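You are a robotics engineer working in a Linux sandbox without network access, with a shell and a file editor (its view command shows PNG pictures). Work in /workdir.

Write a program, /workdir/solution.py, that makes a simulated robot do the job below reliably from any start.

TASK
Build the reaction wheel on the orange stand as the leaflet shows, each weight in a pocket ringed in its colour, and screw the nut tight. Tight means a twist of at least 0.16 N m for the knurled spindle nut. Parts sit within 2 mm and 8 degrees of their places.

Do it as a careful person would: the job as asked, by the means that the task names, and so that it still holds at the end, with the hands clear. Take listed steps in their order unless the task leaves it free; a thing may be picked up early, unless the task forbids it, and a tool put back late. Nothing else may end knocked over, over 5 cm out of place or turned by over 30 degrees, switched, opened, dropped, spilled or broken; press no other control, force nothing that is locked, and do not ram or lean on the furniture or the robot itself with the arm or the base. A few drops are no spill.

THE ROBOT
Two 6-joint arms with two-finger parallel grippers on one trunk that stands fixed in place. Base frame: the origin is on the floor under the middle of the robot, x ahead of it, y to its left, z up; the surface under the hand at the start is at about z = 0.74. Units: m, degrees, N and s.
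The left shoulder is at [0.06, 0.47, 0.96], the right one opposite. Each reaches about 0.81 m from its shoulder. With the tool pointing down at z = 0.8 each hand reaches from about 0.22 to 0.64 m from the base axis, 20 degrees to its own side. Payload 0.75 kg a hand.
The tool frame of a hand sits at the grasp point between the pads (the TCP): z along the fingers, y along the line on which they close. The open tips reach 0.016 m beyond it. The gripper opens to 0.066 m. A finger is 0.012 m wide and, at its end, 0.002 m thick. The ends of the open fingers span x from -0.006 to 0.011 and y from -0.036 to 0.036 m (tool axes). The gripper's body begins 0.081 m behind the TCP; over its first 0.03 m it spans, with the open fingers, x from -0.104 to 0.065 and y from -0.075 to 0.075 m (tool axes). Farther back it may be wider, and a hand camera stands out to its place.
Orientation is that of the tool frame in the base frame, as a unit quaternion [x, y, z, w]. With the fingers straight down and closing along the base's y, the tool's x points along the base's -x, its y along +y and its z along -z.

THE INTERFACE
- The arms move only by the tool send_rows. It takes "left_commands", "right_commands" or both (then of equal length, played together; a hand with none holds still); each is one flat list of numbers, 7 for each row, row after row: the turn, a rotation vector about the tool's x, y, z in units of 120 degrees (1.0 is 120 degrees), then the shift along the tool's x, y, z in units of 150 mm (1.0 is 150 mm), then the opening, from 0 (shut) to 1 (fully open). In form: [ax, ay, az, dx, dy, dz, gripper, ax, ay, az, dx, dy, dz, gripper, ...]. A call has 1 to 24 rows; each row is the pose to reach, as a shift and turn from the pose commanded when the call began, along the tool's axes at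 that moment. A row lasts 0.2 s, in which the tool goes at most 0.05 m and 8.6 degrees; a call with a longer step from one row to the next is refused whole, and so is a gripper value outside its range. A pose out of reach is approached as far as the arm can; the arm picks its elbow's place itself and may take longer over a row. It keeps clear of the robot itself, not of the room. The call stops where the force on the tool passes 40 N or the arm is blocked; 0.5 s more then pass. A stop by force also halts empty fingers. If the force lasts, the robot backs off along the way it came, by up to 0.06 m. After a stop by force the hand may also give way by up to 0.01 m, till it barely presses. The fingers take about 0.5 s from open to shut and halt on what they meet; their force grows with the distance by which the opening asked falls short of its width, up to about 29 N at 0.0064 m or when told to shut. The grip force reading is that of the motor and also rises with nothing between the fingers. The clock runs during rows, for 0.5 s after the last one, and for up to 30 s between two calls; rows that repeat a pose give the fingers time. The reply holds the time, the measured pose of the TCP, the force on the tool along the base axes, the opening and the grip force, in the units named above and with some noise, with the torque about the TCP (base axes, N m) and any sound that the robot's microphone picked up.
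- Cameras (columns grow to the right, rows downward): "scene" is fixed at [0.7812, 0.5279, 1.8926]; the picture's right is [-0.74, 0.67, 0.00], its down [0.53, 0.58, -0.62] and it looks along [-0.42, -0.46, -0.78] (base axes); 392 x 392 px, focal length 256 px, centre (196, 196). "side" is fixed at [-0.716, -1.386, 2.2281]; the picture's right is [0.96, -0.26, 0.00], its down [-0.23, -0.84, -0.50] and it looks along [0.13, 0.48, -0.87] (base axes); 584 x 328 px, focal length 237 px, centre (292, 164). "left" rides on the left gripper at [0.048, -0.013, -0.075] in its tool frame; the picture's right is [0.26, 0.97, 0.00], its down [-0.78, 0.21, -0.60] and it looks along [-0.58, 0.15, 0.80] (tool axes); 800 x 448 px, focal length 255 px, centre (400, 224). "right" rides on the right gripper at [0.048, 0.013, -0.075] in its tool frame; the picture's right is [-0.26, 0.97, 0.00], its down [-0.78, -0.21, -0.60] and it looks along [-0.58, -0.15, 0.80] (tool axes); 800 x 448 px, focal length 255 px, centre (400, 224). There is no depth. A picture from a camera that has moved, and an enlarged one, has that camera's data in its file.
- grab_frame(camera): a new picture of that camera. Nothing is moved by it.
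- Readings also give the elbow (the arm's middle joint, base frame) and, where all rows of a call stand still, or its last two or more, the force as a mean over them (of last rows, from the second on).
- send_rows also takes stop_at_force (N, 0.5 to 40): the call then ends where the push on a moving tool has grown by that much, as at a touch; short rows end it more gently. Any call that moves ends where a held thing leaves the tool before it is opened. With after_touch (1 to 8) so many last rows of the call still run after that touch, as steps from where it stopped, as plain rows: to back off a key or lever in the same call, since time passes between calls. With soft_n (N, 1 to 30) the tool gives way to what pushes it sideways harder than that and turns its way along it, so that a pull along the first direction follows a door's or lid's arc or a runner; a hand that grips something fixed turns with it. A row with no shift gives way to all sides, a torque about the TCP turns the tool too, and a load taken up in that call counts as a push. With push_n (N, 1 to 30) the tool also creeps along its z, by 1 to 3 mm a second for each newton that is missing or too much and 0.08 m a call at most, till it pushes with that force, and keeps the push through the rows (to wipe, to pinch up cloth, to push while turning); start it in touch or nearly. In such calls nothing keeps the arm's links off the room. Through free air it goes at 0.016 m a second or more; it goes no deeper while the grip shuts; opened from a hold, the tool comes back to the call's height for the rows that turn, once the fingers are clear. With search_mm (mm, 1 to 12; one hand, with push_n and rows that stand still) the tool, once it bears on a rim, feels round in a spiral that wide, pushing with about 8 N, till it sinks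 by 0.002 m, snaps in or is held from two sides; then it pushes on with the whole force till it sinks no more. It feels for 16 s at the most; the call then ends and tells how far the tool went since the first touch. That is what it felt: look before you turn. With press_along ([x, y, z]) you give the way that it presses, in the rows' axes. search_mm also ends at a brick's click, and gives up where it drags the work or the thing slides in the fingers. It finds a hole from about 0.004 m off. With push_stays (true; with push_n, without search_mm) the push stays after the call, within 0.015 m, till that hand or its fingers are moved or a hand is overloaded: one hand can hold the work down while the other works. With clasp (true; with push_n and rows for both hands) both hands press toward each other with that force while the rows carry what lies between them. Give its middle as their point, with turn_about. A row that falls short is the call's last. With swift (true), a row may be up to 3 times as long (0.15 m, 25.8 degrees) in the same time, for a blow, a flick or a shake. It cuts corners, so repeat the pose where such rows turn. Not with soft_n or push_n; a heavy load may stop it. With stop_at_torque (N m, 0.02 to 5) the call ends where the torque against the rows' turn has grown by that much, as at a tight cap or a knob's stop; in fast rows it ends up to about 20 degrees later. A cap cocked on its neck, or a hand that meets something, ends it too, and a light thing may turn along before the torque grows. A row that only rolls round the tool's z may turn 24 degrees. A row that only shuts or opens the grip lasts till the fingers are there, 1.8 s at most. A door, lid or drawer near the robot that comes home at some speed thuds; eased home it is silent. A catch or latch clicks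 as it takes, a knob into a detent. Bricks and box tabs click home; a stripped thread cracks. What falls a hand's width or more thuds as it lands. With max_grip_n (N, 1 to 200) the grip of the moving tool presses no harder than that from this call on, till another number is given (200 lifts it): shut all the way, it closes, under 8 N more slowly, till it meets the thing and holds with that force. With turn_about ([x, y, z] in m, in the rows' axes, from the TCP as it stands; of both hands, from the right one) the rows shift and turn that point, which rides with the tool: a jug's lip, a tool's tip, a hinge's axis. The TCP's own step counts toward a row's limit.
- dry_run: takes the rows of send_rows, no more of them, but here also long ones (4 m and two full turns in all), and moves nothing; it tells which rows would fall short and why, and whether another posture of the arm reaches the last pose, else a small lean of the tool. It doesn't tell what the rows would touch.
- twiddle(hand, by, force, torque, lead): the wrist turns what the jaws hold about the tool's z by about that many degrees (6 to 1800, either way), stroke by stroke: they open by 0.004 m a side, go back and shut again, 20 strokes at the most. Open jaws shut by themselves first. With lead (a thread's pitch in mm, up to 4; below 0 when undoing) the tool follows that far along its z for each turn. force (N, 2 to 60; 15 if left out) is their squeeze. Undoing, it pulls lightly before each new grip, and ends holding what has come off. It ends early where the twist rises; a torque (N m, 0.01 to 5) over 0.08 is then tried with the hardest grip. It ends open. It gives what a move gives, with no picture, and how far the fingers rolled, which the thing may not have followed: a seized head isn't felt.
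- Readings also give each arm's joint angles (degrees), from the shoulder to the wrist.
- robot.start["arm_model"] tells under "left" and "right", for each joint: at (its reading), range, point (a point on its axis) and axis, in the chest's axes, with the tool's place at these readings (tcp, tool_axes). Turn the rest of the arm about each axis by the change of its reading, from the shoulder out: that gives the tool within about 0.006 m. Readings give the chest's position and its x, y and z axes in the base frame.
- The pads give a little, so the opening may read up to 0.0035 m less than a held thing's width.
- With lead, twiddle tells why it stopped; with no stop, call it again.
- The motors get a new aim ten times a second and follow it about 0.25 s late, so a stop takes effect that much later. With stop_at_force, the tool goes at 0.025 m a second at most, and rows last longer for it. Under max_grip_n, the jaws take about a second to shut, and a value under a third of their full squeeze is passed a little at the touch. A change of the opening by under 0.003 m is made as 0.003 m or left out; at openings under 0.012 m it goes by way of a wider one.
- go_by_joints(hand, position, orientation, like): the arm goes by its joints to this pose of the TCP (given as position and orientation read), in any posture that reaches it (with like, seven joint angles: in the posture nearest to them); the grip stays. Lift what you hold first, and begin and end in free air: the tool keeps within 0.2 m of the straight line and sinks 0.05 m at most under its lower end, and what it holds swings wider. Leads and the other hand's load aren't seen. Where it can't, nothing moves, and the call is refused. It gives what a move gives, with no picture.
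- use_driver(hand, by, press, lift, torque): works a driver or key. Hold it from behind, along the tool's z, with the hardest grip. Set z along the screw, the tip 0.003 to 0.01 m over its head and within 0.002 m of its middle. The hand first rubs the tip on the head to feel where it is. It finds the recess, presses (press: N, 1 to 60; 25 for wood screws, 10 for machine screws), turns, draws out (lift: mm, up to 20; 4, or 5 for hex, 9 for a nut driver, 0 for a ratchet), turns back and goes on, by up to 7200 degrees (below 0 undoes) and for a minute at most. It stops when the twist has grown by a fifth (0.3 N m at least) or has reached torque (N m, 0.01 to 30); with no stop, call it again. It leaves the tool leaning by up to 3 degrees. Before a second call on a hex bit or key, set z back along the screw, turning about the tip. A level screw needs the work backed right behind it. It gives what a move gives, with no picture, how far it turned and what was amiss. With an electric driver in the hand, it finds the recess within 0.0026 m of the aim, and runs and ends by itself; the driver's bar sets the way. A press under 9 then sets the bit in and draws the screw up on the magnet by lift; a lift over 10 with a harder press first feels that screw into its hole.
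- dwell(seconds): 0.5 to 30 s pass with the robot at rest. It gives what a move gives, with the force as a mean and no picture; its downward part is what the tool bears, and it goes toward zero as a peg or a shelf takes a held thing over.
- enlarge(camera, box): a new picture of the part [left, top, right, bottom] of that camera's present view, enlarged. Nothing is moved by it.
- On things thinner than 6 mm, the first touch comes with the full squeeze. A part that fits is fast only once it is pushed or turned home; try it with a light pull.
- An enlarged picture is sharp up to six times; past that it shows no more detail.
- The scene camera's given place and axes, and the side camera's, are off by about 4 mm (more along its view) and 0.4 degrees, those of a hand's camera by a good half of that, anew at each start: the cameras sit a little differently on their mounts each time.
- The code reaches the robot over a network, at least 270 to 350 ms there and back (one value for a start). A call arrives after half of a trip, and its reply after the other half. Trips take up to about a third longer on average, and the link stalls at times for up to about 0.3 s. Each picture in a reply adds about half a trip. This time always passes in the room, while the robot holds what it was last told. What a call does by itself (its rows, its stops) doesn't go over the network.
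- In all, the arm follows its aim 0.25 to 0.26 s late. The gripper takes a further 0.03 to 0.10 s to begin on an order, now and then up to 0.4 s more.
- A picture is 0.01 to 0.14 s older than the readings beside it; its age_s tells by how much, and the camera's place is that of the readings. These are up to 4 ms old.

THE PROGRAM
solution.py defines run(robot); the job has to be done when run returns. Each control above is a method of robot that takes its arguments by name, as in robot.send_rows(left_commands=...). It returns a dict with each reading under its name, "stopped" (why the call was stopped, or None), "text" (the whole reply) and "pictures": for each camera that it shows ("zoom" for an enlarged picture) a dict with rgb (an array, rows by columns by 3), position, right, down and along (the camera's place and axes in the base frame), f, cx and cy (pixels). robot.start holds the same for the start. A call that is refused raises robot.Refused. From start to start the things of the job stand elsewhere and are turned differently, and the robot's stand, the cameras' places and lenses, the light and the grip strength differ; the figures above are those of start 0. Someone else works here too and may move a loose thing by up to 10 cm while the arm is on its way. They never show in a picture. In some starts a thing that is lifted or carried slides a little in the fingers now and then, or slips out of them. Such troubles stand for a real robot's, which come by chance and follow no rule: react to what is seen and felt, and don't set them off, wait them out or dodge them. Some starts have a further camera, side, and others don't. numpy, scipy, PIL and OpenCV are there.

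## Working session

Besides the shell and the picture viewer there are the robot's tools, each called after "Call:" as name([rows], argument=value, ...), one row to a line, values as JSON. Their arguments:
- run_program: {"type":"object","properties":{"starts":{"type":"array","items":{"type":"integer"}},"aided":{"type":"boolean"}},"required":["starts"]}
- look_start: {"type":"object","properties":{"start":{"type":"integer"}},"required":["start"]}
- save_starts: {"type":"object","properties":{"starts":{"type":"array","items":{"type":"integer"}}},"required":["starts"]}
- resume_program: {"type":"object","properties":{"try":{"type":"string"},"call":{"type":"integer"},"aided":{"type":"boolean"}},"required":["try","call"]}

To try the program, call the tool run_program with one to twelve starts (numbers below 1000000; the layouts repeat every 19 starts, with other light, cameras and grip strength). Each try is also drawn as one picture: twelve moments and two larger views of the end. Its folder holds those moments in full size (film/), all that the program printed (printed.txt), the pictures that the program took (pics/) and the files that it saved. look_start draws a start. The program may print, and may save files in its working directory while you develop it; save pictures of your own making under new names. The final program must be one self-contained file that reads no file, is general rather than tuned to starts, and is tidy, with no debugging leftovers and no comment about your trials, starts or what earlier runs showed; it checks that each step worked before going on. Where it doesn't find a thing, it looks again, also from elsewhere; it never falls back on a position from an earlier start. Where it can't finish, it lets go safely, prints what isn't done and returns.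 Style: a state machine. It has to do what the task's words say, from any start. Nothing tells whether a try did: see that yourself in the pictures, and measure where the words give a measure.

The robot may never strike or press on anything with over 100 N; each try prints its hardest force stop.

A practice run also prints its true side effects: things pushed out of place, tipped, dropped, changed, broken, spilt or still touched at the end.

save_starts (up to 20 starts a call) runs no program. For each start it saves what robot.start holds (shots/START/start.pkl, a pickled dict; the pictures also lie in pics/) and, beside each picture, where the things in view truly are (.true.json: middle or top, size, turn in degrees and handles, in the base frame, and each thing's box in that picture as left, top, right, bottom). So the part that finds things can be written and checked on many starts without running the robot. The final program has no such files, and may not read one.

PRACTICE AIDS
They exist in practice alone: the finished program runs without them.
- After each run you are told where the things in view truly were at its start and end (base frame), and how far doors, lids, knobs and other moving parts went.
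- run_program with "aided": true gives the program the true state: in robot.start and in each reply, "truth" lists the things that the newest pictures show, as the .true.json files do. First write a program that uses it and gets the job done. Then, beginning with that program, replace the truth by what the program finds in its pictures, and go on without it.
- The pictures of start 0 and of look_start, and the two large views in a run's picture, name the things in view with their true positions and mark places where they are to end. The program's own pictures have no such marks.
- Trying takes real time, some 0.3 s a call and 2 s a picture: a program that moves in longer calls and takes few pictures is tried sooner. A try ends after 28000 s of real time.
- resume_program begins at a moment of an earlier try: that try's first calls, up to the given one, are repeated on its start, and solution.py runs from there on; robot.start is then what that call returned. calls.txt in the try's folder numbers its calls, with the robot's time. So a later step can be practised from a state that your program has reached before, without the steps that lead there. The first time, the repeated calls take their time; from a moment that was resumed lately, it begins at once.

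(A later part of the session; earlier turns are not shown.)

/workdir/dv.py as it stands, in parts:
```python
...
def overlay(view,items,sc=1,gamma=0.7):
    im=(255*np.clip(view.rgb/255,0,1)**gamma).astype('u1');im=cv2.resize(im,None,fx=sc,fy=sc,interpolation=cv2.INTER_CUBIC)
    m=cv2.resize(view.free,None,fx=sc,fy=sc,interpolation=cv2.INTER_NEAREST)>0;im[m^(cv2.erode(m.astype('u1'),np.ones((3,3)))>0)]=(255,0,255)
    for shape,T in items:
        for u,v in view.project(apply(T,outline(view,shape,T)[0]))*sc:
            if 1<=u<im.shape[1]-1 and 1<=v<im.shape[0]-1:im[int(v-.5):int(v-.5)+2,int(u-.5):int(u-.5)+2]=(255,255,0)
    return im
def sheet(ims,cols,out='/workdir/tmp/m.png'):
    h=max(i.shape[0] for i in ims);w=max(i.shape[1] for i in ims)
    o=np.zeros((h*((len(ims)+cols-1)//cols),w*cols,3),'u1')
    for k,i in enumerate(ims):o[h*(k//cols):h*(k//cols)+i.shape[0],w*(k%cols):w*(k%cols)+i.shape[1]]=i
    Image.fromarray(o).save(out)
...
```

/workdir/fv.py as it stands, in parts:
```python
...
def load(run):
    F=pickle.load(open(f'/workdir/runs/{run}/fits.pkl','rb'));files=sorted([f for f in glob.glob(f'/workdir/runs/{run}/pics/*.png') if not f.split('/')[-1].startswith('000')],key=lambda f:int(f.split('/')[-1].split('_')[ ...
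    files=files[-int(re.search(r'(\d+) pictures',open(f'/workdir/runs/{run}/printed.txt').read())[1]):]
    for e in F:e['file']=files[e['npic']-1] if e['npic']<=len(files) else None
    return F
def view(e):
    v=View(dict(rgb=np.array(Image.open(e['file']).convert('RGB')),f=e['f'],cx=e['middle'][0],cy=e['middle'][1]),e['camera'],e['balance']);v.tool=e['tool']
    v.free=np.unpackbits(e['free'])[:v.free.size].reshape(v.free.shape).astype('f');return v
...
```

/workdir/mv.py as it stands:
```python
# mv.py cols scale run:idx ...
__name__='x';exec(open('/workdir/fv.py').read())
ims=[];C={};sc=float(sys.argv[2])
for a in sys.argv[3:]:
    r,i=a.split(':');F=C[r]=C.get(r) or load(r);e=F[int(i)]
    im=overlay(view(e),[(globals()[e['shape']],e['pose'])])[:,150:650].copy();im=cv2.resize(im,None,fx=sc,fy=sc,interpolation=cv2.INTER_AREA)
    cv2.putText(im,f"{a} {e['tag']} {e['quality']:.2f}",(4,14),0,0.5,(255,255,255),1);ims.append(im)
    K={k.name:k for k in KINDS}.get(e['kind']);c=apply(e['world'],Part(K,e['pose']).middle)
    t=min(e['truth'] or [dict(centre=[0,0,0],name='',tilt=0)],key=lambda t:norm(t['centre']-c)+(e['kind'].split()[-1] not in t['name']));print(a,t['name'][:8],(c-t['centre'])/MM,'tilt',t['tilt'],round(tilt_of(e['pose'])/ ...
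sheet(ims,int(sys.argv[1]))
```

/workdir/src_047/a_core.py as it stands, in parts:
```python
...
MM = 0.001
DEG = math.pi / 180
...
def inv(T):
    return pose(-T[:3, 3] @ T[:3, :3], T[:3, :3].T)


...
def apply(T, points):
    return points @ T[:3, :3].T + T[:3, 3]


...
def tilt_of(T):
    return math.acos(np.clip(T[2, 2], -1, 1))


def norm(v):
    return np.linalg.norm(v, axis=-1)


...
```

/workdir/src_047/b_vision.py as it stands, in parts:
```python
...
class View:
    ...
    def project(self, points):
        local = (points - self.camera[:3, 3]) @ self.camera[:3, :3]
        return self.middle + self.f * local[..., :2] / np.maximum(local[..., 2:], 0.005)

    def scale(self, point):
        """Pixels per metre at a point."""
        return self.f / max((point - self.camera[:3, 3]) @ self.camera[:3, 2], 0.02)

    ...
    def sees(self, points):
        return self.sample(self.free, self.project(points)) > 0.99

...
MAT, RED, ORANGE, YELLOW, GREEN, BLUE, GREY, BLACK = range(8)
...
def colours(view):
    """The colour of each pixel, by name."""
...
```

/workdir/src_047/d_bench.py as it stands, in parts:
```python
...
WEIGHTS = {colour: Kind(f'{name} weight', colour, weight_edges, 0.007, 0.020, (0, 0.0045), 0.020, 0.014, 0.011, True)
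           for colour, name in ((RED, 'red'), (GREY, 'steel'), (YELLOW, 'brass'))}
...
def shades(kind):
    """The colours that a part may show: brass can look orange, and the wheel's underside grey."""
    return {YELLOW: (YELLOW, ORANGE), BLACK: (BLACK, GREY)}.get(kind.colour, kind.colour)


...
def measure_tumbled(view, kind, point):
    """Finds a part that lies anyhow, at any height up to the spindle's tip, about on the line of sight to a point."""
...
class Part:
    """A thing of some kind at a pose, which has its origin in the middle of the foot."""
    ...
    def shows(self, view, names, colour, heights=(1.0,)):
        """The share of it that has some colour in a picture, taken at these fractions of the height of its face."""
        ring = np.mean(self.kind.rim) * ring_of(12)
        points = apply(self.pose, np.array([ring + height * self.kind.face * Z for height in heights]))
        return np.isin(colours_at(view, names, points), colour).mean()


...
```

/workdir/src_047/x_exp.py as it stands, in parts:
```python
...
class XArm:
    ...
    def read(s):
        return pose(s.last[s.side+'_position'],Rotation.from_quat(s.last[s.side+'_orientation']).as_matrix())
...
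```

Call:
run_program(starts=[56,57,58,59,60,61,62,63,64,65,66,67], aided=true)

```text
start 56: the program ran to its end; ended at 1236 s after 925 calls; force stops 1, the hardest at 40 N; side effects: none; picture: runs/048_start56/film.png
truly, at the start (base frame, m): spacer ring middle [0.445, 0.214, 0.745], turned -80.0 degrees; pocketed reaction wheel middle [0.499, 0.374, 0.751], turned -56.0 degrees; brass rim weight middle [0.394, 0.076, 0.75], turned -82.0 degrees; steel rim weight middle [0.368, 0.03, 0.75], turned -126.0 degrees; aluminium rim weight middle [0.335, -0.13, 0.75], turned -105.0 degrees; steel rim weight middle [0.516, -0.098, 0.75], turned -66.0 degrees; brass rim weight middle [0.498, -0.062, 0.75], turned -62.0 degrees; steel rim weight middle [0.385, -0.14, 0.75], turned -82.0 degrees; aluminium rim weight middle [0.476, 0.012, 0.75], turned -127.0 degrees; steel rim weight middle [0.322, 0.075, 0.75], turned -99.0 degrees; clamp disc middle [0.642, -0.064, 0.746], turned -127.0 degrees; knurled spindle nut middle [0.523, 0.26, 0.747], turned -53.0 degrees
truly, at the end (base frame, m): pocketed reaction wheel middle [0.492, 0.11, 0.805], turned -89.0 degrees; brass rim weight middle [0.491, 0.147, 0.807], turned -64.0 degrees; steel rim weight middle [0.467, 0.083, 0.807], turned -115.0 degrees; aluminium rim weight middle [0.455, 0.109, 0.807], turned -78.0 degrees; steel rim weight middle [0.519, 0.084, 0.807], turned -29.0 degrees; brass rim weight middle [0.493, 0.073, 0.807], turned -34.0 degrees; steel rim weight middle [0.518, 0.136, 0.807], turned -39.0 degrees; aluminium rim weight middle [0.529, 0.11, 0.807], turned -152.0 degrees; steel rim weight middle [0.466, 0.135, 0.807], turned -59.0 degrees; clamp disc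 middle [0.492, 0.11, 0.823], turned -44.0 degrees; knurled spindle nut middle [0.492, 0.11, 0.838], turned 99.0 degrees; leaflet middle [0.736, 0.259, 0.873], turned -81.0 degrees
Setback: a part slipped out of the fingers.
Setback: the spacer is not in its place.
Setback: a part slipped out of the fingers.
Setback: the wheel is not in its place.
Setback: the steel weight could not be taken.
Setback: a part slipped out of the fingers.
Setback: a part slipped out of the fingers.
Setback: a move was stopped: stopped in row 3 (left hand): the force on the tool passed its limit at 40 N (the readings are from after the stop); the commanded pose is now the measured one.
Setback: a part slipped out of the fingers.
The wheel is built and the nut is tight.
real 1022 s, cpu 80 s, 925 calls, 179 pictures

start 57: the program ran to its end; ended at 1265 s after 895 calls; force stops 0; side effects: none; picture: runs/048_start57/film.png
truly, at the start (base frame, m): spacer ring middle [0.4, 0.207, 0.745], turned -93.0 degrees; pocketed reaction wheel middle [0.555, 0.369, 0.751], turned -61.0 degrees; brass rim weight middle [0.371, -0.063, 0.75], turned -86.0 degrees; steel rim weight middle [0.369, 0.055, 0.75], turned -113.0 degrees; aluminium rim weight middle [0.327, -0.113, 0.75], turned -63.0 degrees; steel rim weight middle [0.552, -0.109, 0.75], turned -74.0 degrees; brass rim weight middle [0.382, -0.005, 0.75], turned -55.0 degrees; steel rim weight middle [0.397, -0.145, 0.75], turned -106.0 degrees; steel rim weight middle [0.497, -0.061, 0.75], turned -85.0 degrees; clamp disc middle [0.589, -0.025, 0.746], turned -84.0 degrees; knurled spindle nut middle [0.513, 0.229, 0.747], turned -57.0 degrees
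truly, at the end (base frame, m): pocketed reaction wheel middle [0.492, 0.11, 0.805], turned -93.0 degrees; brass rim weight middle [0.49, 0.072, 0.807], turned -70.0 degrees; steel rim weight middle [0.467, 0.137, 0.807], turned -102.0 degrees; aluminium rim weight middle [0.455, 0.112, 0.807], turned -42.0 degrees; steel rim weight middle [0.465, 0.084, 0.807], turned -47.0 degrees; brass rim weight middle [0.494, 0.147, 0.807], turned 152.0 degrees; steel rim weight middle [0.519, 0.134, 0.807], turned -63.0 degrees; aluminium rim weight middle [0.529, 0.108, 0.807], turned -82.0 degrees; steel rim weight middle [0.517, 0.082, 0.807], turned -60.0 degrees; clamp disc middle [0.493, 0.11, 0.823], turned -64.0 degrees; knurled spindle nut middle [0.492, 0.11, 0.838], turned 131.0 degrees
Setback: a part slipped out of the fingers.
Setback: a part slipped out of the fingers.
Setback: the brass weight is not in its place.
Setback: a part slipped out of the fingers.
Setback: a part slipped out of the fingers.
The wheel is built and the nut is tight.
real 1027 s, cpu 63 s, 895 calls, 167 pictures

start 58: the program ran to its end; ended at 1315 s after 974 calls; force stops 0; side effects: none; picture: runs/048_start58/film.png
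truly, at the start (base frame, m): spacer ring middle [0.322, 0.142, 0.745], turned -106.0 degrees; pocketed reaction wheel middle [0.574, 0.335, 0.751], turned -57.0 degrees; brass rim weight middle [0.493, -0.05, 0.75], turned -103.0 degrees; steel rim weight middle [0.355, 0.009, 0.75], turned -57.0 degrees; aluminium rim weight middle [0.33, -0.046, 0.75], turned -63.0 degrees; steel rim weight middle [0.433, -0.11, 0.75], turned -55.0 degrees; brass rim weight middle [0.394, -0.056, 0.75], turned -105.0 degrees; steel rim weight middle [0.398, -0.096, 0.75], turned -88.0 degrees; aluminium rim weight middle [0.611, 0.023, 0.75], turned -66.0 degrees; steel rim weight middle [0.322, -0.002, 0.75], turned -90.0 degrees; clamp disc middle [0.602, -0.067, 0.746], turned -54.0 degrees; knurled spindle nut middle [0.615, 0.122, 0.747], turned -89.0 degrees
truly, at the end (base frame, m): pocketed reaction wheel middle [0.492, 0.11, 0.805], turned -90.0 degrees; brass rim weight middle [0.492, 0.073, 0.807], turned -80.0 degrees; steel rim weight middle [0.466, 0.136, 0.807], turned -41.0 degrees; aluminium rim weight middle [0.455, 0.11, 0.807], turned -45.0 degrees; steel rim weight middle [0.518, 0.136, 0.807], turned -23.0 degrees; brass rim weight middle [0.492, 0.146, 0.807], turned -84.0 degrees; steel rim weight middle [0.518, 0.083, 0.807], turned -71.0 degrees; aluminium rim weight middle [0.528, 0.109, 0.807], turned -29.0 degrees; steel rim weight middle [0.466, 0.084, 0.807], turned -136.0 degrees; clamp disc middle [0.492, 0.109, 0.823], turned -15.0 degrees; knurled spindle nut middle [0.492, 0.11, 0.838], turned 94.0 degrees
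Setback: a part slipped out of the fingers.
Setback: a part slipped out of the fingers.
Setback: the spacer is not in its place.
Setback: a part slipped out of the fingers.
Setback: the steel weight is not in its place.
Setback: a part slipped out of the fingers.
The wheel is built and the nut is tight.
real 1085 s, cpu 71 s, 974 calls, 185 pictures

start 59: the program ran to its end; ended at 1546 s after 1061 calls; force stops 0; side effects: none; picture: runs/048_start59/film.png
truly, at the start (base frame, m): spacer ring middle [0.385, 0.199, 0.745], turned -86.0 degrees; pocketed reaction wheel middle [0.565, 0.341, 0.751], turned -38.0 degrees; brass rim weight middle [0.399, 0.042, 0.75], turned -60.0 degrees; steel rim weight middle [0.54, 0.008, 0.75], turned -87.0 degrees; aluminium rim weight middle [0.338, -0.079, 0.75], turned -116.0 degrees; steel rim weight middle [0.503, -0.071, 0.75], turned -117.0 degrees; brass rim weight middle [0.371, -0.099, 0.75], turned -103.0 degrees; steel rim weight middle [0.388, -0.134, 0.75], turned -122.0 degrees; aluminium rim weight middle [0.576, -0.003, 0.75], turned -116.0 degrees; steel rim weight middle [0.577, 0.037, 0.75], turned -61.0 degrees; clamp disc middle [0.587, -0.112, 0.746], turned -101.0 degrees; knurled spindle nut middle [0.6, 0.153, 0.747], turned -94.0 degrees
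truly, at the end (base frame, m): pocketed reaction wheel middle [0.492, 0.11, 0.805], turned -92.0 degrees; brass rim weight middle [0.493, 0.146, 0.807], turned 78.0 degrees; steel rim weight middle [0.517, 0.083, 0.807], turned -59.0 degrees; aluminium rim weight middle [0.455, 0.111, 0.807], turned -102.0 degrees; steel rim weight middle [0.467, 0.136, 0.807], turned -83.0 degrees; brass rim weight middle [0.49, 0.072, 0.807], turned -99.0 degrees; steel rim weight middle [0.465, 0.084, 0.807], turned -97.0 degrees; aluminium rim weight middle [0.529, 0.108, 0.807], turned -84.0 degrees; steel rim weight middle [0.519, 0.134, 0.807], turned -26.0 degrees; clamp disc middle [0.492, 0.11, 0.823], turned -61.0 degrees; knurled spindle nut middle [0.492, 0.11, 0.838], turned 135.0 degrees
Setback: the steel weight could not be taken.
Setback: a part slipped out of the fingers.
Setback: the brass weight is not in its place.
Setback: a part slipped out of the fingers.
Setback: the steel weight is not in its place.
Setback: a part slipped out of the fingers.
Setback: a part slipped out of the fingers.
Setback: a part slipped out of the fingers.
The wheel is built and the nut is tight.
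real 1168 s, cpu 79 s, 1061 calls, 207 pictures

start 60: the program ran to its end; ended at 1440 s after 1037 calls; force stops 0; side effects: none; picture: runs/048_start60/film.png
truly, at the start (base frame, m): spacer ring middle [0.4, 0.159, 0.745], turned -94.0 degrees; pocketed reaction wheel middle [0.557, 0.341, 0.751], turned -68.0 degrees; brass rim weight middle [0.602, -0.006, 0.75], turned -104.0 degrees; steel rim weight middle [0.343, 0.092, 0.75], turned -115.0 degrees; aluminium rim weight middle [0.378, -0.114, 0.75], turned -53.0 degrees; brass rim weight middle [0.319, -0.05, 0.75], turned -66.0 degrees; steel rim weight middle [0.415, -0.125, 0.75], turned -105.0 degrees; aluminium rim weight middle [0.452, -0.032, 0.75], turned -62.0 degrees; steel rim weight middle [0.376, 0.018, 0.75], turned -110.0 degrees; clamp disc middle [0.621, -0.092, 0.746], turned -84.0 degrees; knurled spindle nut middle [0.607, 0.19, 0.747], turned -87.0 degrees
truly, at the end (base frame, m): pocketed reaction wheel middle [0.492, 0.11, 0.805], turned -87.0 degrees; brass rim weight middle [0.494, 0.073, 0.807], turned -76.0 degrees; steel rim weight middle [0.465, 0.134, 0.807], turned -96.0 degrees; aluminium rim weight middle [0.529, 0.112, 0.807], turned 19.0 degrees; steel rim weight middle [0.517, 0.137, 0.807], turned -41.0 degrees; brass rim weight middle [0.49, 0.147, 0.807], turned -74.0 degrees; steel rim weight middle [0.52, 0.085, 0.807], turned -69.0 degrees; aluminium rim weight middle [0.455, 0.108, 0.807], turned -73.0 degrees; steel rim weight middle [0.468, 0.083, 0.807], turned -99.0 degrees; clamp disc middle [0.492, 0.11, 0.823], turned -39.0 degrees; knurled spindle nut middle [0.492, 0.11, 0.838], turned 106.0 degrees
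Setback: a part slipped out of the fingers.
Setback: the brass weight is not in its place.
Setback: a part slipped out of the fingers.
Setback: the red weight is not in its place.
Setback: a part slipped out of the fingers.
Setback: the red weight is not in its place.
Setback: a part slipped out of the fingers.
Setback: the red weight is not in its place.
The wheel is built and the nut is tight.
real 1127 s, cpu 92 s, 1037 calls, 206 pictures

start 61: the program ran to its end; ended at 1449 s after 981 calls; force stops 0; side effects: none; picture: runs/048_start61/film.png
truly, at the start (base frame, m): spacer ring middle [0.334, 0.138, 0.745], turned -73.0 degrees; pocketed reaction wheel middle [0.536, 0.373, 0.751], turned -54.0 degrees; brass rim weight middle [0.402, -0.024, 0.75], turned -83.0 degrees; steel rim weight middle [0.507, -0.058, 0.75], turned -58.0 degrees; aluminium rim weight middle [0.496, -0.149, 0.75], turned -83.0 degrees; steel rim weight middle [0.394, 0.011, 0.75], turned -59.0 degrees; brass rim weight middle [0.365, -0.048, 0.75], turned -80.0 degrees; steel rim weight middle [0.553, -0.189, 0.75], turned -98.0 degrees; aluminium rim weight middle [0.583, 0.103, 0.75], turned -105.0 degrees; steel rim weight middle [0.455, -0.036, 0.75], turned -67.0 degrees; clamp disc middle [0.577, -0.059, 0.746], turned -85.0 degrees; knurled spindle nut middle [0.56, 0.26, 0.747], turned -112.0 degrees
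truly, at the end (base frame, m): pocketed reaction wheel middle [0.492, 0.11, 0.805], turned -87.0 degrees; brass rim weight middle [0.49, 0.147, 0.807], turned -57.0 degrees; steel rim weight middle [0.519, 0.085, 0.807], turned -26.0 degrees; aluminium rim weight middle [0.529, 0.111, 0.807], turned -43.0 degrees; steel rim weight middle [0.464, 0.134, 0.807], turned -38.0 degrees; brass rim weight middle [0.494, 0.073, 0.807], turned 50.0 degrees; steel rim weight middle [0.517, 0.137, 0.807], turned -49.0 degrees; aluminium rim weight middle [0.455, 0.107, 0.807], turned 105.0 degrees; steel rim weight middle [0.468, 0.082, 0.807], turned -53.0 degrees; clamp disc middle [0.492, 0.11, 0.823], turned -46.0 degrees; knurled spindle nut middle [0.492, 0.11, 0.838], turned 59.0 degrees
Setback: a part slipped out of the fingers.
Setback: a part slipped out of the fingers.
Setback: the red weight is not in its place.
Setback: a part slipped out of the fingers.
Setback: the brass weight is not in its place.
Setback: a part slipped out of the fingers.
The wheel is built and the nut is tight.
real 1105 s, cpu 78 s, 981 calls, 183 pictures

start 62: the program ran to its end; ended at 1422 s after 1001 calls; force stops 0; side effects: none; picture: runs/048_start62/film.png
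truly, at the start (base frame, m): spacer ring middle [0.402, 0.204, 0.745], turned -114.0 degrees; pocketed reaction wheel middle [0.433, 0.337, 0.751], turned -55.0 degrees; brass rim weight middle [0.539, -0.067, 0.75], turned -120.0 degrees; steel rim weight middle [0.551, -0.013, 0.75], turned -97.0 degrees; aluminium rim weight middle [0.445, -0.169, 0.75], turned -118.0 degrees; steel rim weight middle [0.391, 0.022, 0.75], turned -108.0 degrees; brass rim weight middle [0.329, -0.023, 0.75], turned -82.0 degrees; steel rim weight middle [0.382, -0.15, 0.75], turned -69.0 degrees; aluminium rim weight middle [0.591, 0.112, 0.75], turned -96.0 degrees; steel rim weight middle [0.504, -0.103, 0.75], turned -61.0 degrees; clamp disc middle [0.621, 0.016, 0.746], turned -90.0 degrees; knurled spindle nut middle [0.568, 0.284, 0.747], turned -93.0 degrees
truly, at the end (base frame, m): pocketed reaction wheel middle [0.492, 0.11, 0.805], turned -87.0 degrees; brass rim weight middle [0.494, 0.073, 0.807], turned -88.0 degrees; steel rim weight middle [0.517, 0.137, 0.807], turned -60.0 degrees; aluminium rim weight middle [0.529, 0.111, 0.807], turned -51.0 degrees; steel rim weight middle [0.465, 0.134, 0.807], turned -88.0 degrees; brass rim weight middle [0.49, 0.146, 0.807], turned 37.0 degrees; steel rim weight middle [0.519, 0.085, 0.807], turned -39.0 degrees; aluminium rim weight middle [0.455, 0.108, 0.807], turned -4.0 degrees; steel rim weight middle [0.467, 0.082, 0.807], turned -30.0 degrees; clamp disc middle [0.492, 0.11, 0.823], turned -16.0 degrees; knurled spindle nut middle [0.492, 0.11, 0.838], turned 74.0 degrees
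Setback: a part slipped out of the fingers.
Setback: a part slipped out of the fingers.
Setback: a part slipped out of the fingers.
Setback: the red weight is not in its place.
Setback: a part slipped out of the fingers.
Setback: the nut has turned in the fingers.
The wheel is built and the nut is tight.
real 1104 s, cpu 83 s, 1001 calls, 187 pictures

start 63: the program ran to its end; ended at 1068 s after 791 calls; force stops 0; side effects: none; picture: runs/048_start63/film.png
truly, at the start (base frame, m): spacer ring middle [0.354, 0.202, 0.745], turned -98.0 degrees; pocketed reaction wheel middle [0.581, 0.353, 0.751], turned -62.0 degrees; brass rim weight middle [0.482, -0.045, 0.75], turned -89.0 degrees; steel rim weight middle [0.399, 0.054, 0.75], turned -77.0 degrees; aluminium rim weight middle [0.509, -0.149, 0.75], turned -64.0 degrees; steel rim weight middle [0.386, -0.097, 0.75], turned -106.0 degrees; brass rim weight middle [0.414, -0.053, 0.75], turned -73.0 degrees; steel rim weight middle [0.441, -0.094, 0.75], turned -116.0 degrees; aluminium rim weight middle [0.473, 0.017, 0.75], turned -97.0 degrees; steel rim weight middle [0.434, 0.006, 0.75], turned -79.0 degrees; clamp disc middle [0.584, -0.1, 0.746], turned -102.0 degrees; knurled spindle nut middle [0.572, 0.201, 0.747], turned -61.0 degrees
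truly, at the end (base frame, m): pocketed reaction wheel middle [0.492, 0.11, 0.805], turned -89.0 degrees; brass rim weight middle [0.493, 0.073, 0.807], turned -100.0 degrees; steel rim weight middle [0.467, 0.083, 0.807], turned -72.0 degrees; aluminium rim weight middle [0.529, 0.11, 0.807], turned -23.0 degrees; steel rim weight middle [0.519, 0.084, 0.807], turned -91.0 degrees; brass rim weight middle [0.491, 0.147, 0.807], turned -48.0 degrees; steel rim weight middle [0.518, 0.136, 0.807], turned -90.0 degrees; aluminium rim weight middle [0.455, 0.109, 0.807], turned -130.0 degrees; steel rim weight middle [0.466, 0.135, 0.807], turned -68.0 degrees; clamp disc middle [0.492, 0.109, 0.823], turned -64.0 degrees; knurled spindle nut middle [0.492, 0.11, 0.838], turned 104.0 degrees
Setback: a part slipped out of the fingers.
The wheel is built and the nut is tight.
real 919 s, cpu 48 s, 791 calls, 148 pictures

start 64: the program ran to its end; ended at 996 s after 507 calls; force stops 0; side effects: none; picture: runs/048_start64/film.png
truly, at the start (base frame, m): spacer ring middle [0.511, 0.235, 0.745], turned -71.0 degrees; pocketed reaction wheel middle [0.471, 0.339, 0.751], turned -76.0 degrees; brass rim weight middle [0.405, -0.003, 0.75], turned -119.0 degrees; steel rim weight middle [0.544, -0.043, 0.75], turned -98.0 degrees; aluminium rim weight middle [0.554, -0.169, 0.75], turned -105.0 degrees; steel rim weight middle [0.5, -0.103, 0.75], turned -89.0 degrees; brass rim weight middle [0.353, -0.061, 0.75], turned -60.0 degrees; steel rim weight middle [0.507, -0.194, 0.75], turned -100.0 degrees; aluminium rim weight middle [0.37, 0.09, 0.75], turned -61.0 degrees; steel rim weight middle [0.393, 0.055, 0.75], turned -90.0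 degrees; clamp disc middle [0.607, -0.089, 0.746], turned -90.0 degrees; knurled spindle nut middle [0.606, 0.137, 0.747], turned -122.0 degrees
truly, at the end (base frame, m): pocketed reaction wheel middle [0.492, 0.11, 0.805], turned -90.0 degrees; aluminium rim weight middle [0.554, -0.169, 0.75], turned -105.0 degrees; brass rim weight middle [0.327, -0.021, 0.75], turned -94.0 degrees; steel rim weight middle [0.507, -0.194, 0.75], turned -100.0 degrees; aluminium rim weight middle [0.37, 0.09, 0.75], turned -61.0 degrees; steel rim weight middle [0.393, 0.055, 0.75], turned -90.0 degrees; clamp disc middle [0.607, -0.089, 0.746], turned -90.0 degrees; knurled spindle nut middle [0.606, 0.137, 0.747], turned -122.0 degrees
Setback: a part slipped out of the fingers.
Setback: the spacer is not in its place.
Setback: a part slipped out of the fingers.
Setback: a part slipped out of the fingers.
Setback: a part slipped out of the fingers.
Setback: the brass weight is not in its place.
Nowhere to be seen: brass weight.
Not done: brass weight, steel weight, red weight, steel weight, brass weight, steel weight, red weight, steel weight, clamp disc, nut.
real 892 s, cpu 172 s, 507 calls, 178 pictures

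start 65: the program ran to its end; ended at 1486 s after 1026 calls; force stops 0; side effects: none; picture: runs/048_start65/film.png
truly, at the start (base frame, m): spacer ring middle [0.364, 0.142, 0.745], turned -110.0 degrees; pocketed reaction wheel middle [0.45, 0.333, 0.751], turned -66.0 degrees; brass rim weight middle [0.586, 0.039, 0.75], turned -60.0 degrees; steel rim weight middle [0.486, -0.047, 0.75], turned -72.0 degrees; aluminium rim weight middle [0.476, -0.175, 0.75], turned -91.0 degrees; steel rim weight middle [0.362, 0.034, 0.75], turned -88.0 degrees; brass rim weight middle [0.577, 0.004, 0.75], turned -98.0 degrees; steel rim weight middle [0.492, -0.118, 0.75], turned -112.0 degrees; aluminium rim weight middle [0.436, -0.02, 0.75], turned -111.0 degrees; steel rim weight middle [0.347, -0.009, 0.75], turned -84.0 degrees; clamp disc middle [0.599, -0.084, 0.746], turned -55.0 degrees; knurled spindle nut middle [0.566, 0.214, 0.747], turned -106.0 degrees
truly, at the end (base frame, m): pocketed reaction wheel middle [0.492, 0.11, 0.805], turned -90.0 degrees; brass rim weight middle [0.492, 0.073, 0.807], turned -36.0 degrees; steel rim weight middle [0.518, 0.084, 0.807], turned -83.0 degrees; aluminium rim weight middle [0.529, 0.11, 0.807], turned -53.0 degrees; steel rim weight middle [0.466, 0.136, 0.807], turned -73.0 degrees; brass rim weight middle [0.492, 0.147, 0.807], turned -66.0 degrees; steel rim weight middle [0.518, 0.136, 0.807], turned -70.0 degrees; aluminium rim weight middle [0.455, 0.111, 0.807], turned -162.0 degrees; steel rim weight middle [0.466, 0.084, 0.807], turned -72.0 degrees; clamp disc middle [0.492, 0.11, 0.823], turned -16.0 degrees; knurled spindle nut middle [0.492, 0.11, 0.838], turned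 70.0 degrees
Setback: a part slipped out of the fingers.
Setback: the red weight is not in its place.
Setback: the red weight could not be taken.
Setback: the red weight could not be taken.
Setback: a part slipped out of the fingers.
Setback: a part slipped out of the fingers.
Setback: a part slipped out of the fingers.
Setback: the steel weight is not in its place.
The wheel is built and the nut is tight.
real 1191 s, cpu 79 s, 1026 calls, 194 pictures

start 66: the program ran to its end; ended at 1359 s after 994 calls; force stops 0; side effects: none; picture: runs/048_start66/film.png
truly, at the start (base frame, m): spacer ring middle [0.401, 0.195, 0.745], turned -58.0 degrees; pocketed reaction wheel middle [0.474, 0.362, 0.751], turned -54.0 degrees; brass rim weight middle [0.483, -0.047, 0.75], turned -104.0 degrees; steel rim weight middle [0.4, 0.04, 0.75], turned -96.0 degrees; aluminium rim weight middle [0.349, -0.05, 0.75], turned -86.0 degrees; steel rim weight middle [0.453, -0.112, 0.75], turned -104.0 degrees; brass rim weight middle [0.401, -0.095, 0.75], turned -119.0 degrees; steel rim weight middle [0.585, -0.148, 0.75], turned -116.0 degrees; aluminium rim weight middle [0.623, 0.067, 0.75], turned -117.0 degrees; steel rim weight middle [0.357, 0.023, 0.75], turned -112.0 degrees; clamp disc middle [0.602, -0.042, 0.746], turned -63.0 degrees; knurled spindle nut middle [0.676, 0.171, 0.747], turned -72.0 degrees
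truly, at the end (base frame, m): pocketed reaction wheel middle [0.492, 0.109, 0.805], turned -89.0 degrees; brass rim weight middle [0.492, 0.073, 0.807], turned -119.0 degrees; steel rim weight middle [0.466, 0.135, 0.807], turned -80.0 degrees; aluminium rim weight middle [0.455, 0.109, 0.807], turned -69.0 degrees; steel rim weight middle [0.519, 0.084, 0.807], turned -72.0 degrees; brass rim weight middle [0.491, 0.146, 0.807], turned -94.0 degrees; steel rim weight middle [0.518, 0.136, 0.807], turned -69.0 degrees; aluminium rim weight middle [0.529, 0.11, 0.807], turned -132.0 degrees; steel rim weight middle [0.467, 0.083, 0.807], turned 14.0 degrees; clamp disc middle [0.492, 0.11, 0.823], turned -17.0 degrees; knurled spindle nut middle [0.492, 0.11, 0.838], turned 64.0 degrees
Setback: a part slipped out of the fingers.
Setback: the steel weight could not be taken.
Setback: a part slipped out of the fingers.
Setback: a part slipped out of the fingers.
Setback: a part slipped out of the fingers.
Setback: the steel weight is not in its place.
The wheel is built and the nut is tight.
real 1122 s, cpu 74 s, 994 calls, 190 pictures

start 67: the program ran to its end; ended at 1505 s after 1091 calls; force stops 0; side effects: none; picture: runs/048_start67/film.png
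truly, at the start (base frame, m): spacer ring middle [0.55, 0.251, 0.745], turned -118.0 degrees; pocketed reaction wheel middle [0.568, 0.368, 0.751], turned -86.0 degrees; brass rim weight middle [0.402, 0.042, 0.75], turned -88.0 degrees; steel rim weight middle [0.37, 0.019, 0.75], turned -64.0 degrees; aluminium rim weight middle [0.413, -0.169, 0.75], turned -116.0 degrees; steel rim weight middle [0.427, -0.095, 0.75], turned -111.0 degrees; brass rim weight middle [0.378, -0.092, 0.75], turned -109.0 degrees; steel rim weight middle [0.491, -0.108, 0.75], turned -65.0 degrees; aluminium rim weight middle [0.444, -0.024, 0.75], turned -109.0 degrees; steel rim weight middle [0.533, 0.01, 0.75], turned -111.0 degrees; clamp disc middle [0.593, -0.115, 0.746], turned -113.0 degrees; knurled spindle nut middle [0.606, 0.136, 0.747], turned -117.0 degrees
truly, at the end (base frame, m): pocketed reaction wheel middle [0.492, 0.109, 0.805], turned -88.0 degrees; brass rim weight middle [0.491, 0.146, 0.807], turned -67.0 degrees; steel rim weight middle [0.465, 0.135, 0.807], turned -44.0 degrees; aluminium rim weight middle [0.529, 0.111, 0.807], turned 175.0 degrees; steel rim weight middle [0.467, 0.082, 0.807], turned -95.0 degrees; brass rim weight middle [0.493, 0.072, 0.807], turned -48.0 degrees; steel rim weight middle [0.519, 0.084, 0.807], turned -31.0 degrees; aluminium rim weight middle [0.455, 0.108, 0.807], turned -96.0 degrees; steel rim weight middle [0.517, 0.136, 0.807], turned -79.0 degrees; clamp disc middle [0.492, 0.11, 0.823], turned -73.0 degrees; knurled spindle nut middle [0.492, 0.11, 0.838], turned 86.0 degrees
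Setback: a part slipped out of the fingers.
Setback: the brass weight is not in its place.
Setback: the brass weight could not be taken.
Setback: a part slipped out of the fingers.
Setback: a part slipped out of the fingers.
Setback: a part slipped out of the fingers.
Setback: a part slipped out of the fingers.
The wheel is built and the nut is tight.
real 1172 s, cpu 66 s, 1091 calls, 187 pictures
```

```bash
cd /workdir && grep -E "SABOT|lost|SETBACK|plan|!!" runs/048_start64/log.txt | tail -7 | cut -c1-420; grep -E "stray|real" runs/048_start64/log.txt | tail -40 | cut -c1-100| awk '$6>0.6' | head; echo; grep -B22 -A3 "passed its limit" runs/048_start56/log.txt | cut -c1-170 | head -40
```

```text
SETBACK 252 a part slipped out of the fingers
  lost at [322.  -25.9 785.3] 0.0 [('brass rim', None, [0.014, 0.014, 0.02]), ('steel rim', None, [0.014, 0.014, 0.02]), ('aluminium', None, [0.014, 0.014, 0.02]), ('steel rim', None, [0.014, 0.014, 0.02]), ('brass rim', None, [0.014, 0.014, 0.02]), ('steel rim', None, [0.014, 0.014, 0.02]), ('aluminium', None, [0.014, 0.014, 0.02]), ('steel rim', None, [0.014, 0.014, 0.02])]
  plan left brass weight [405.9  -5.3 740. ] cost 0.1 lean 15 joints [-54.5  51.   67.5   1.5  46.   -0.2] None
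  !! SABOTAGE brass weight [487.5 152.4 876.7]
SETBACK 303 a part slipped out of the fingers
  lost at [486.7 153.1 874.5] 0.0 [('brass rim', None, [0.014, 0.014, 0.02]), ('steel rim', None, [0.014, 0.014, 0.02]), ('aluminium', None, [0.014, 0.014, 0.02]), ('steel rim', None, [0.014, 0.014, 0.02]), ('steel rim', None, [0.014, 0.014, 0.02]), ('aluminium', None, [0.014, 0.014, 0.02]), ('steel rim', None, [0.014, 0.014, 0.02])]
SETBACK 309 the brass weight is not in its place
  #22 real steel weight q 0.97 seen 1.00 off [-1.  -0.6  2.8] [ 0. -0.  0.]
  #23 real steel weight q 0.96 seen 1.00 off [-0.9  0.6  2.1] [-0. -0. -0.]
  #24 real brass weight q 0.95 seen 1.00 off [ 0.3 -1.7  1.8] [0. 0. 0.]
  #25 real brass weight q 0.92 seen 1.00 off [-0.7 -1.2  2.8] [ 0. -0. -0.]
  #26 real spacer q 0.85 seen 1.00 off [-0.5 -0.6 -0.2] [ 0. -0. -0.]
  #27 real wheel q 0.99 seen 0.98 off [-0.4  0.1  0.4] [ 0.   0.  -0.5]
  #32 real spacer q 0.91 seen 1.00 off [-0.1  0.  -0.3] [-0.  0.  0.]
  #43 stray brass weight q 0.86 seen 1.00 off [ -0.4 -12.1 -20.3] [-49.1  80.   49.1]
  #47 real brass weight q 1.00 seen 1.00 off [-0.2  0.5  5.8] [-0. -0. -0.]
  #55 stray brass weight q 0.65 seen 1.00 off [-13.2   2.6  30.6] [  38.2    1.3 -175.7]

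== GRASP call 768 t1024
  #129 grasp nut q 0.89 seen 1.00 off [-0.5  0.4  0.7] [-0.  0.  0.]
    772 m  -1.8  -0.4 z  22.3 ( 21.7) lvl  22.6 load  0.1 sink  3.5 g 0.3 sw 0.0 trim [ 0.  -0.7] rot [-0.3  0.1  0. ]
    773 m  -1.5  -0.2 z  18.7 ( 18.0) lvl  19.1 load  0.2 sink  3.5 g 0.3 sw 0.0 trim [ 0.1 -2.2] rot [-0.3 -0.   0. ]
    774 m   0.0  -0.6 z  16.0 ( 15.4) lvl  15.6 load -0.6 sink  3.5 g 0.3 sw 0.0 trim [ 0.1 -3.3] rot [-0.3 -0.5 -0.1]
    775 m  -1.0  -0.8 z  12.8 ( 12.2) lvl  12.1 load  0.4 sink  3.5 g 0.3 sw 0.0 trim [ 0.3 -3.3] rot [-0.3 -0.6 -0. ]
    776 m  -2.7  -0.7 z   7.8 (  7.1) lvl   8.6 load -0.4 sink  3.5 g 0.3 sw 0.0 trim [ 0.6 -4.1] rot [-0.3 -0.3 -0. ]
    777 m  -0.3  -0.7 z   7.4 (  6.8) lvl   8.6 load -0.8 sink  0.0 g 0.3 sw 0.0 trim [ 0.9 -6.3] rot [-0.3 -0.9  0.1]
    778 m   0.7   0.2 z   6.2 (  5.5) lvl   5.1 load -0.5 sink  3.5 g 0.3 sw 0.0 trim [ 1.1 -6.3] rot [-0.3 -1.1 -0. ]
    779 m   0.6   0.3 z   1.5 (  0.8) lvl   1.6 load  0.1 sink  3.5 g 0.3 sw 0.0 trim [ 1.1 -5.8] rot [-0.3 -0.5  0.1]
    780 m  -2.4   0.4 z  -2.2 ( -2.9) lvl   0.1 load -0.2 sink  1.5 g 0.3 sw 0.0 trim [ 1.1 -5.3] rot [-0.2  0.4  0.1]
  #130 held nut q 0.90 seen 0.90 foot [-5.2  0.1 16.8] change [-2.9  0.1  0.1] [-0.6  0.3  0. ] gap 0.0272 32.5
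== MOUNT call 783 t1041
  #131 held nut q 0.92 seen 0.91 foot [-5.5  0.2 17. ] change [-0.3  0.1  0.2] [-0.4 -0.6 -0. ] gap 0.0272 33.5
    788 m  -0.9  -0.2 z 101.9 (  6.9) lvl 105.7 load -0.6 sink  3.5 g 0.3 sw 0.0 trim [0.5 0. ] rot [0.1 0.2 0. ]
    789 m   1.3  -0.8 z 100.5 (  5.5) lvl 105.7 load -0.8 sink  0.0 g 0.3 sw 0.0 trim [ 0.5 -0.7] rot [-0.1 -0.3  0.1]
    790 m  -0.7  -0.1 z  95.4 (  0.4) lvl 105.7 load -6.0 sink  0.0 g 0.3 sw 0.0 trim [0.7 0.3] rot [-0.1  0.2  0. ]
== START_NUT call 790 t1050
    791 m  -0.2   0.1 z  95.4 (  0.4) lvl 102.7 load  0.5 sink  3.0 g 0.3 sw 0.0 trim [ 0.7 -0.2] rot [-0.1  0.2  0. ]
    792 m  -0.2   0.1 z  95.3 (  0.3) lvl 100.2 load  4.1 sink  2.4 g 0.3 sw 0.0 trim [ 0.7 -0.2] rot [-0.1  0.   0. ]
    793 m  -0.4  -0.1 z  95.4 (  0.4) lvl 100.3 load  0.6 sink -0.1 g 0.0 sw 1.2 trim [ 0.7 -0.2] rot [-0.1  0.   0.1]
    794 roll 148.7 lag 1.39 tq [0.22, -0.2, 0.14] foot [-0.1 -0.6 95.6] F [ 21.5 -16.6 -15.3] 0.0262 33.1
  !! 795 stopped in row 3 (left hand): the force on the tool passed its limit at 40 N (the readings are from after the stop); the commanded pose is now the measured one [
SETBACK 795 a move was stopped: stopped in row 3 (left hand): the force on the tool passed its limit at 40 N (the readings are from after the stop); the commanded pose is
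== RECOVER call 795 t1060
  !! 796 stopped in row 6 (left hand): the held thing left the tool; the commanded pose is now the measured one ['stopped in row 6 (left hand): the held thing left the to
SETBACK 796 a part slipped out of the fingers
```

View /workdir/runs/048_start64/film.png

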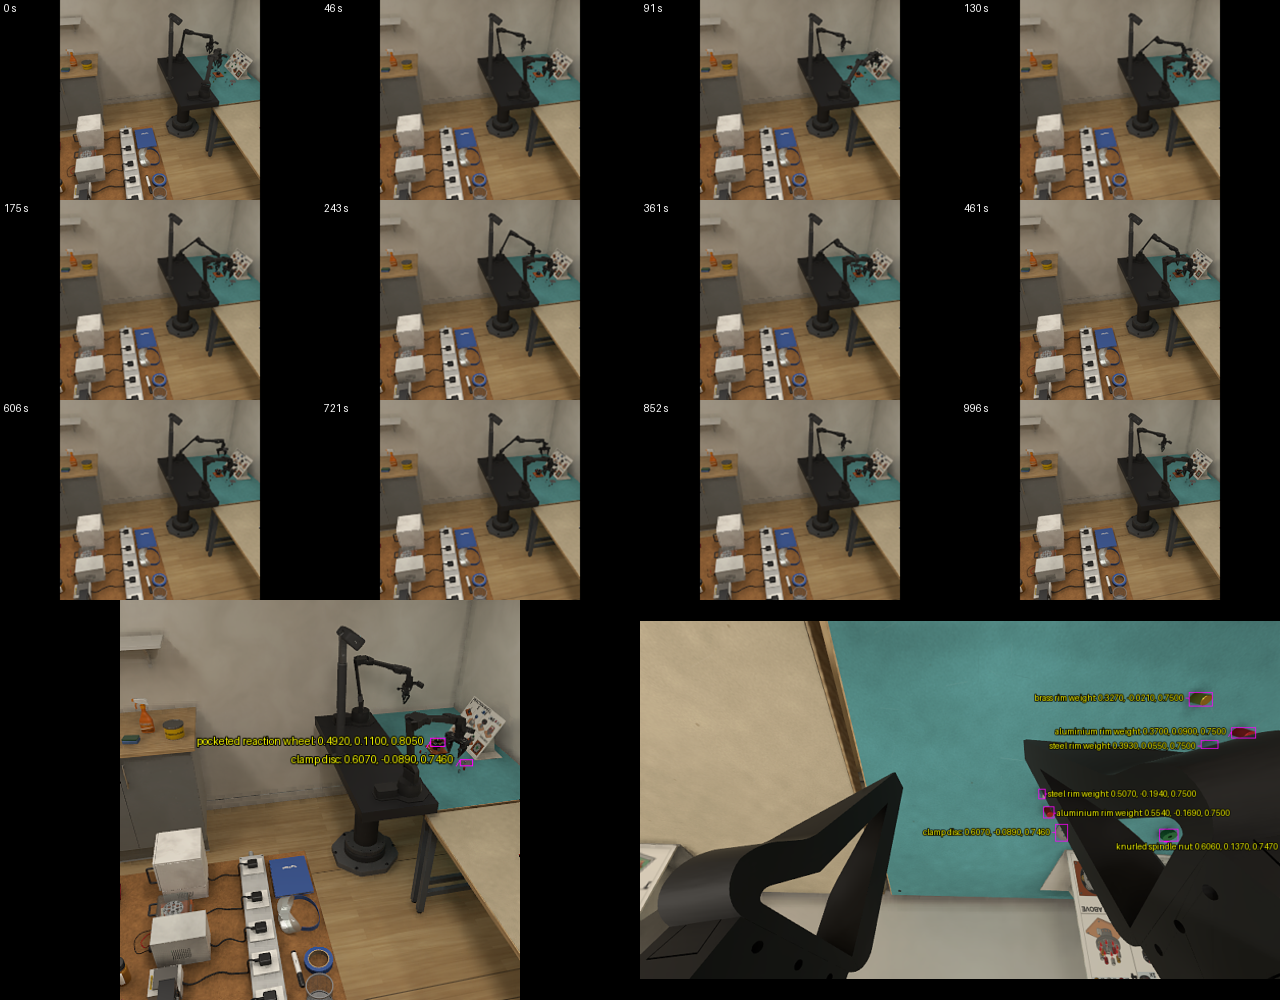

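```bash
cd /workdir && cat > tt23.py <<'E'
__name__='x';exec(open('/workdir/fv.py').read())
F=load('048_start64');last=None
for i,e in enumerate(F):
    if i>=52 and e['truth']:
        for t in e['truth']:
            if 'brass' in t['name'] and norm(np.array(t['centre'])[:2]-[.327,-.021])>.02:print(i,e['tag'],e['kind'],'%.2f'%e['quality'],np.array(t['centre'])*1000-[492,110,740],t['tilt'])
print(len(F),[(i,e['tag'],round(e['quality'],2)) for i,e in enumerate(F) if i>=53][:30])
E
python3 tt23.py | head -30 | cut -c1-700
```

```text
52 check brass weight 0.21 [-3. 23. 75.] 150
53 stray brass weight 0.54 [-3. 23. 75.] 150
54 stray brass weight 0.57 [-3. 23. 75.] 150
55 stray brass weight 0.65 [-3. 23. 75.] 150
56 stray brass weight 0.43 [-3. 23. 75.] 150
57 stray brass weight 0.69 [-3. 23. 75.] 150
58 stray brass weight 0.66 [-3. 23. 75.] 150
59 stray brass weight 0.64 [-3. 23. 75.] 150
60 stray brass weight 0.58 [-3. 23. 75.] 150
61 stray brass weight 0.64 [-3. 23. 75.] 150
62 stray brass weight 0.49 [-3. 23. 75.] 150
63 stray brass weight 0.57 [-3. 23. 75.] 150
64 stray brass weight 0.37 [-3. 23. 75.] 150
65 stray brass weight 0.45 [-3. 23. 75.] 150
66 stray brass weight 0.50 [-3. 23. 75.] 150
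67 stray brass weight 0.43 [-3. 23. 75.] 150
68 stray brass weight 0.57 [-3. 23. 75.] 150
69 stray brass weight 0.42 [-3. 23. 75.] 150
70 stray brass weight 0.63 [-3. 23. 75.] 150
73 stray brass weight 0.59 [-3. 23. 75.] 150
74 stray brass weight 0.47 [-3. 23. 75.] 150
75 stray brass weight 0.52 [-3. 23. 75.] 150
84 [(53, 'stray', np.float64(0.54)), (54, 'stray', np.float64(0.57)), (55, 'stray', np.float64(0.65)), (56, 'stray', np.float64(0.43)), (57, 'stray', np.float64(0.69)), (58, 'stray', np.float64(0.66)), (59, 'stray', np.float64(0.64)), (60, 'stray', np.float64(0.58)), (61, 'stray', np.float64(0.64)), (62, 'stray', np.float64(0.49)), (63, 'stray', np.float64(0.57)), (64, 'stray', np.float64(0.37)), (65, 'stray', np.float64(0.45)), (66, 'stray', np.float64(0.5)), (67, 'stray', np.float64(0.43)), (68, 'stray', np.float64(0.57)), (69, 'stray', np.float64(0.42)), (70, 'stray', np.float64(0.63)), (71, 'stray', np.float64(0.64)), (72, 'stray', np.float64(0.71)), (73, 'stray', np.float64(0.59)), (74,
```

```bash
cd /workdir && python3 mv.py 4 0.5 $(for i in 53 54 55 56 57 58 59 60 61 62 63 64; do echo 048_start64:$i; done) | cut -c1-80 | head -3
```

```text
048_start64:53 brass ri [ 1.6  10.51 -4.11] tilt 150 35
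048_start64:54 brass ri [ 1.57 10.59 -4.37] tilt 150 35
048_start64:55 brass ri [  1.43 -60.4   -5.33] tilt 150 25
```

View /workdir/tmp/m.png

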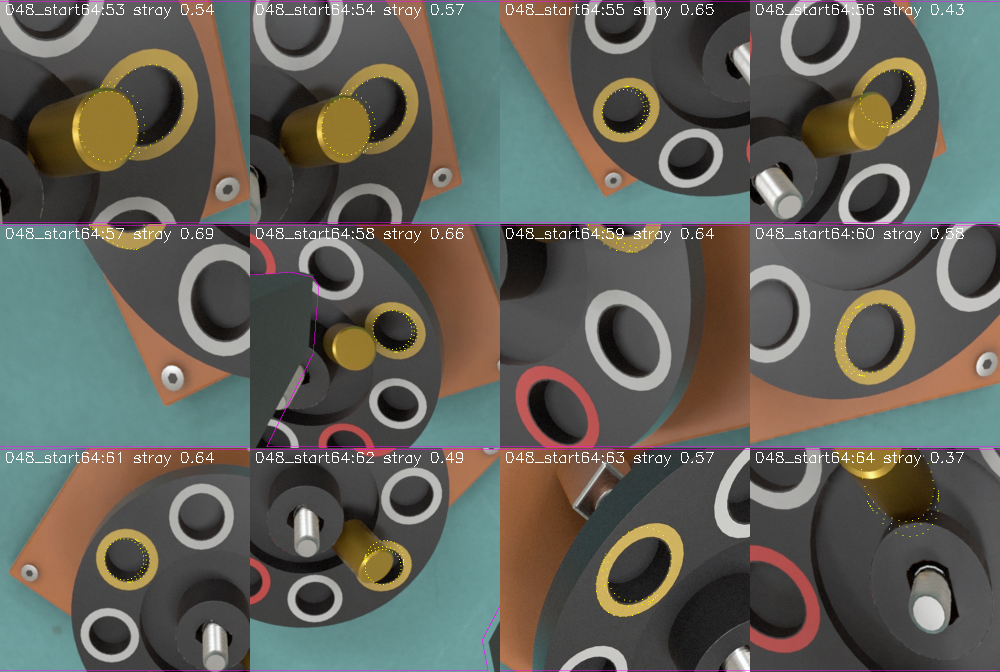

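```bash
cd /workdir && cat > tt24.py <<'E'
__name__='x';exec(open('/workdir/fv.py').read())
F=load('048_start64');ims=[];kind=WEIGHTS[YELLOW]
for i in (53,54,56,58,62,65,66,67,68,69,70,73):
    e=F[i];v=view(e);t=[t for t in e['truth'] if 'brass' in t['name'] and t['tilt']>100][0]
    p=apply(inv(e['world']),np.array(t['centre']))
    if not v.sees(p[None]).all():continue
    s=measure_tumbled(v,kind,p);P=Part(kind,s.pose)
    print(i,'q %.2f seen %.2f tilt %.0f'%(s.quality,s.seen,tilt_of(s.pose)/DEG),(P.middle-p)/MM,'aim off',norm(v.project(p)-[400,224])/v.scale(p)/MM,'dist',norm(p-v.camera[:3,3]),'shows',P.shows(v,colours(v),shades(kind),(.1,.3,.5,.7,.9)),P.shows(v,colours(v),BLACK,(.1,.3,.5,.7,.9)))
    ims.append(cv2.resize(overlay(v,[(kind.shape,s.pose)])[:,170:630],None,fx=.6,fy=.6,interpolation=cv2.INTER_AREA))
sheet(ims,4)
E
python3 tt24.py
```

```text
53 q 0.62 seen 1.00 tilt 75 [ 14.83   7.27 -45.42] aim off 9.853764159250552 dist 0.15451059927650487 shows 1.0 0.0
54 q 0.57 seen 1.00 tilt 75 [ 14.36   7.42 -44.7 ] aim off 13.642421803499275 dist 0.1545086914794927 shows 1.0 0.0
56 q 0.38 seen 1.00 tilt 113 [ 27.38  18.47 -59.48] aim off 8.22752034897218 dist 0.2498143196255343 shows 0.9666666666666667 0.03333333333333333
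58 q 0.85 seen 1.00 tilt 30 [-1.02  0.68  3.13] aim off 8.695157634253295 dist 0.2696677360435312 shows 1.0 0.0
62 q 0.53 seen 1.00 tilt 49 [-1.59  0.65  7.64] aim off 5.122229381562885 dist 0.27303005193497415 shows 0.9166666666666666 0.08333333333333333
65 q 0.41 seen 1.00 tilt 47 [ 0.05 -5.53 39.17] aim off 7.700851842563279 dist 0.23161748177181804 shows 0.8333333333333334 0.16666666666666666
68 q 0.47 seen 1.00 tilt 14 [-7.59 19.82 31.27] aim off 10.302595094675263 dist 0.26991746019730123 shows 0.9833333333333333 0.016666666666666666
69 q 0.74 seen 1.00 tilt 31 [-2.02  0.66  3.3 ] aim off 5.846398328691334 dist 0.2489970031133843 shows 1.0 0.0
73 q 0.52 seen 0.66 tilt 69 [-10.79  -6.41 -33.8 ] aim off 17.428318603472242 dist 0.20123441904204317 shows 0.8 0.0
```

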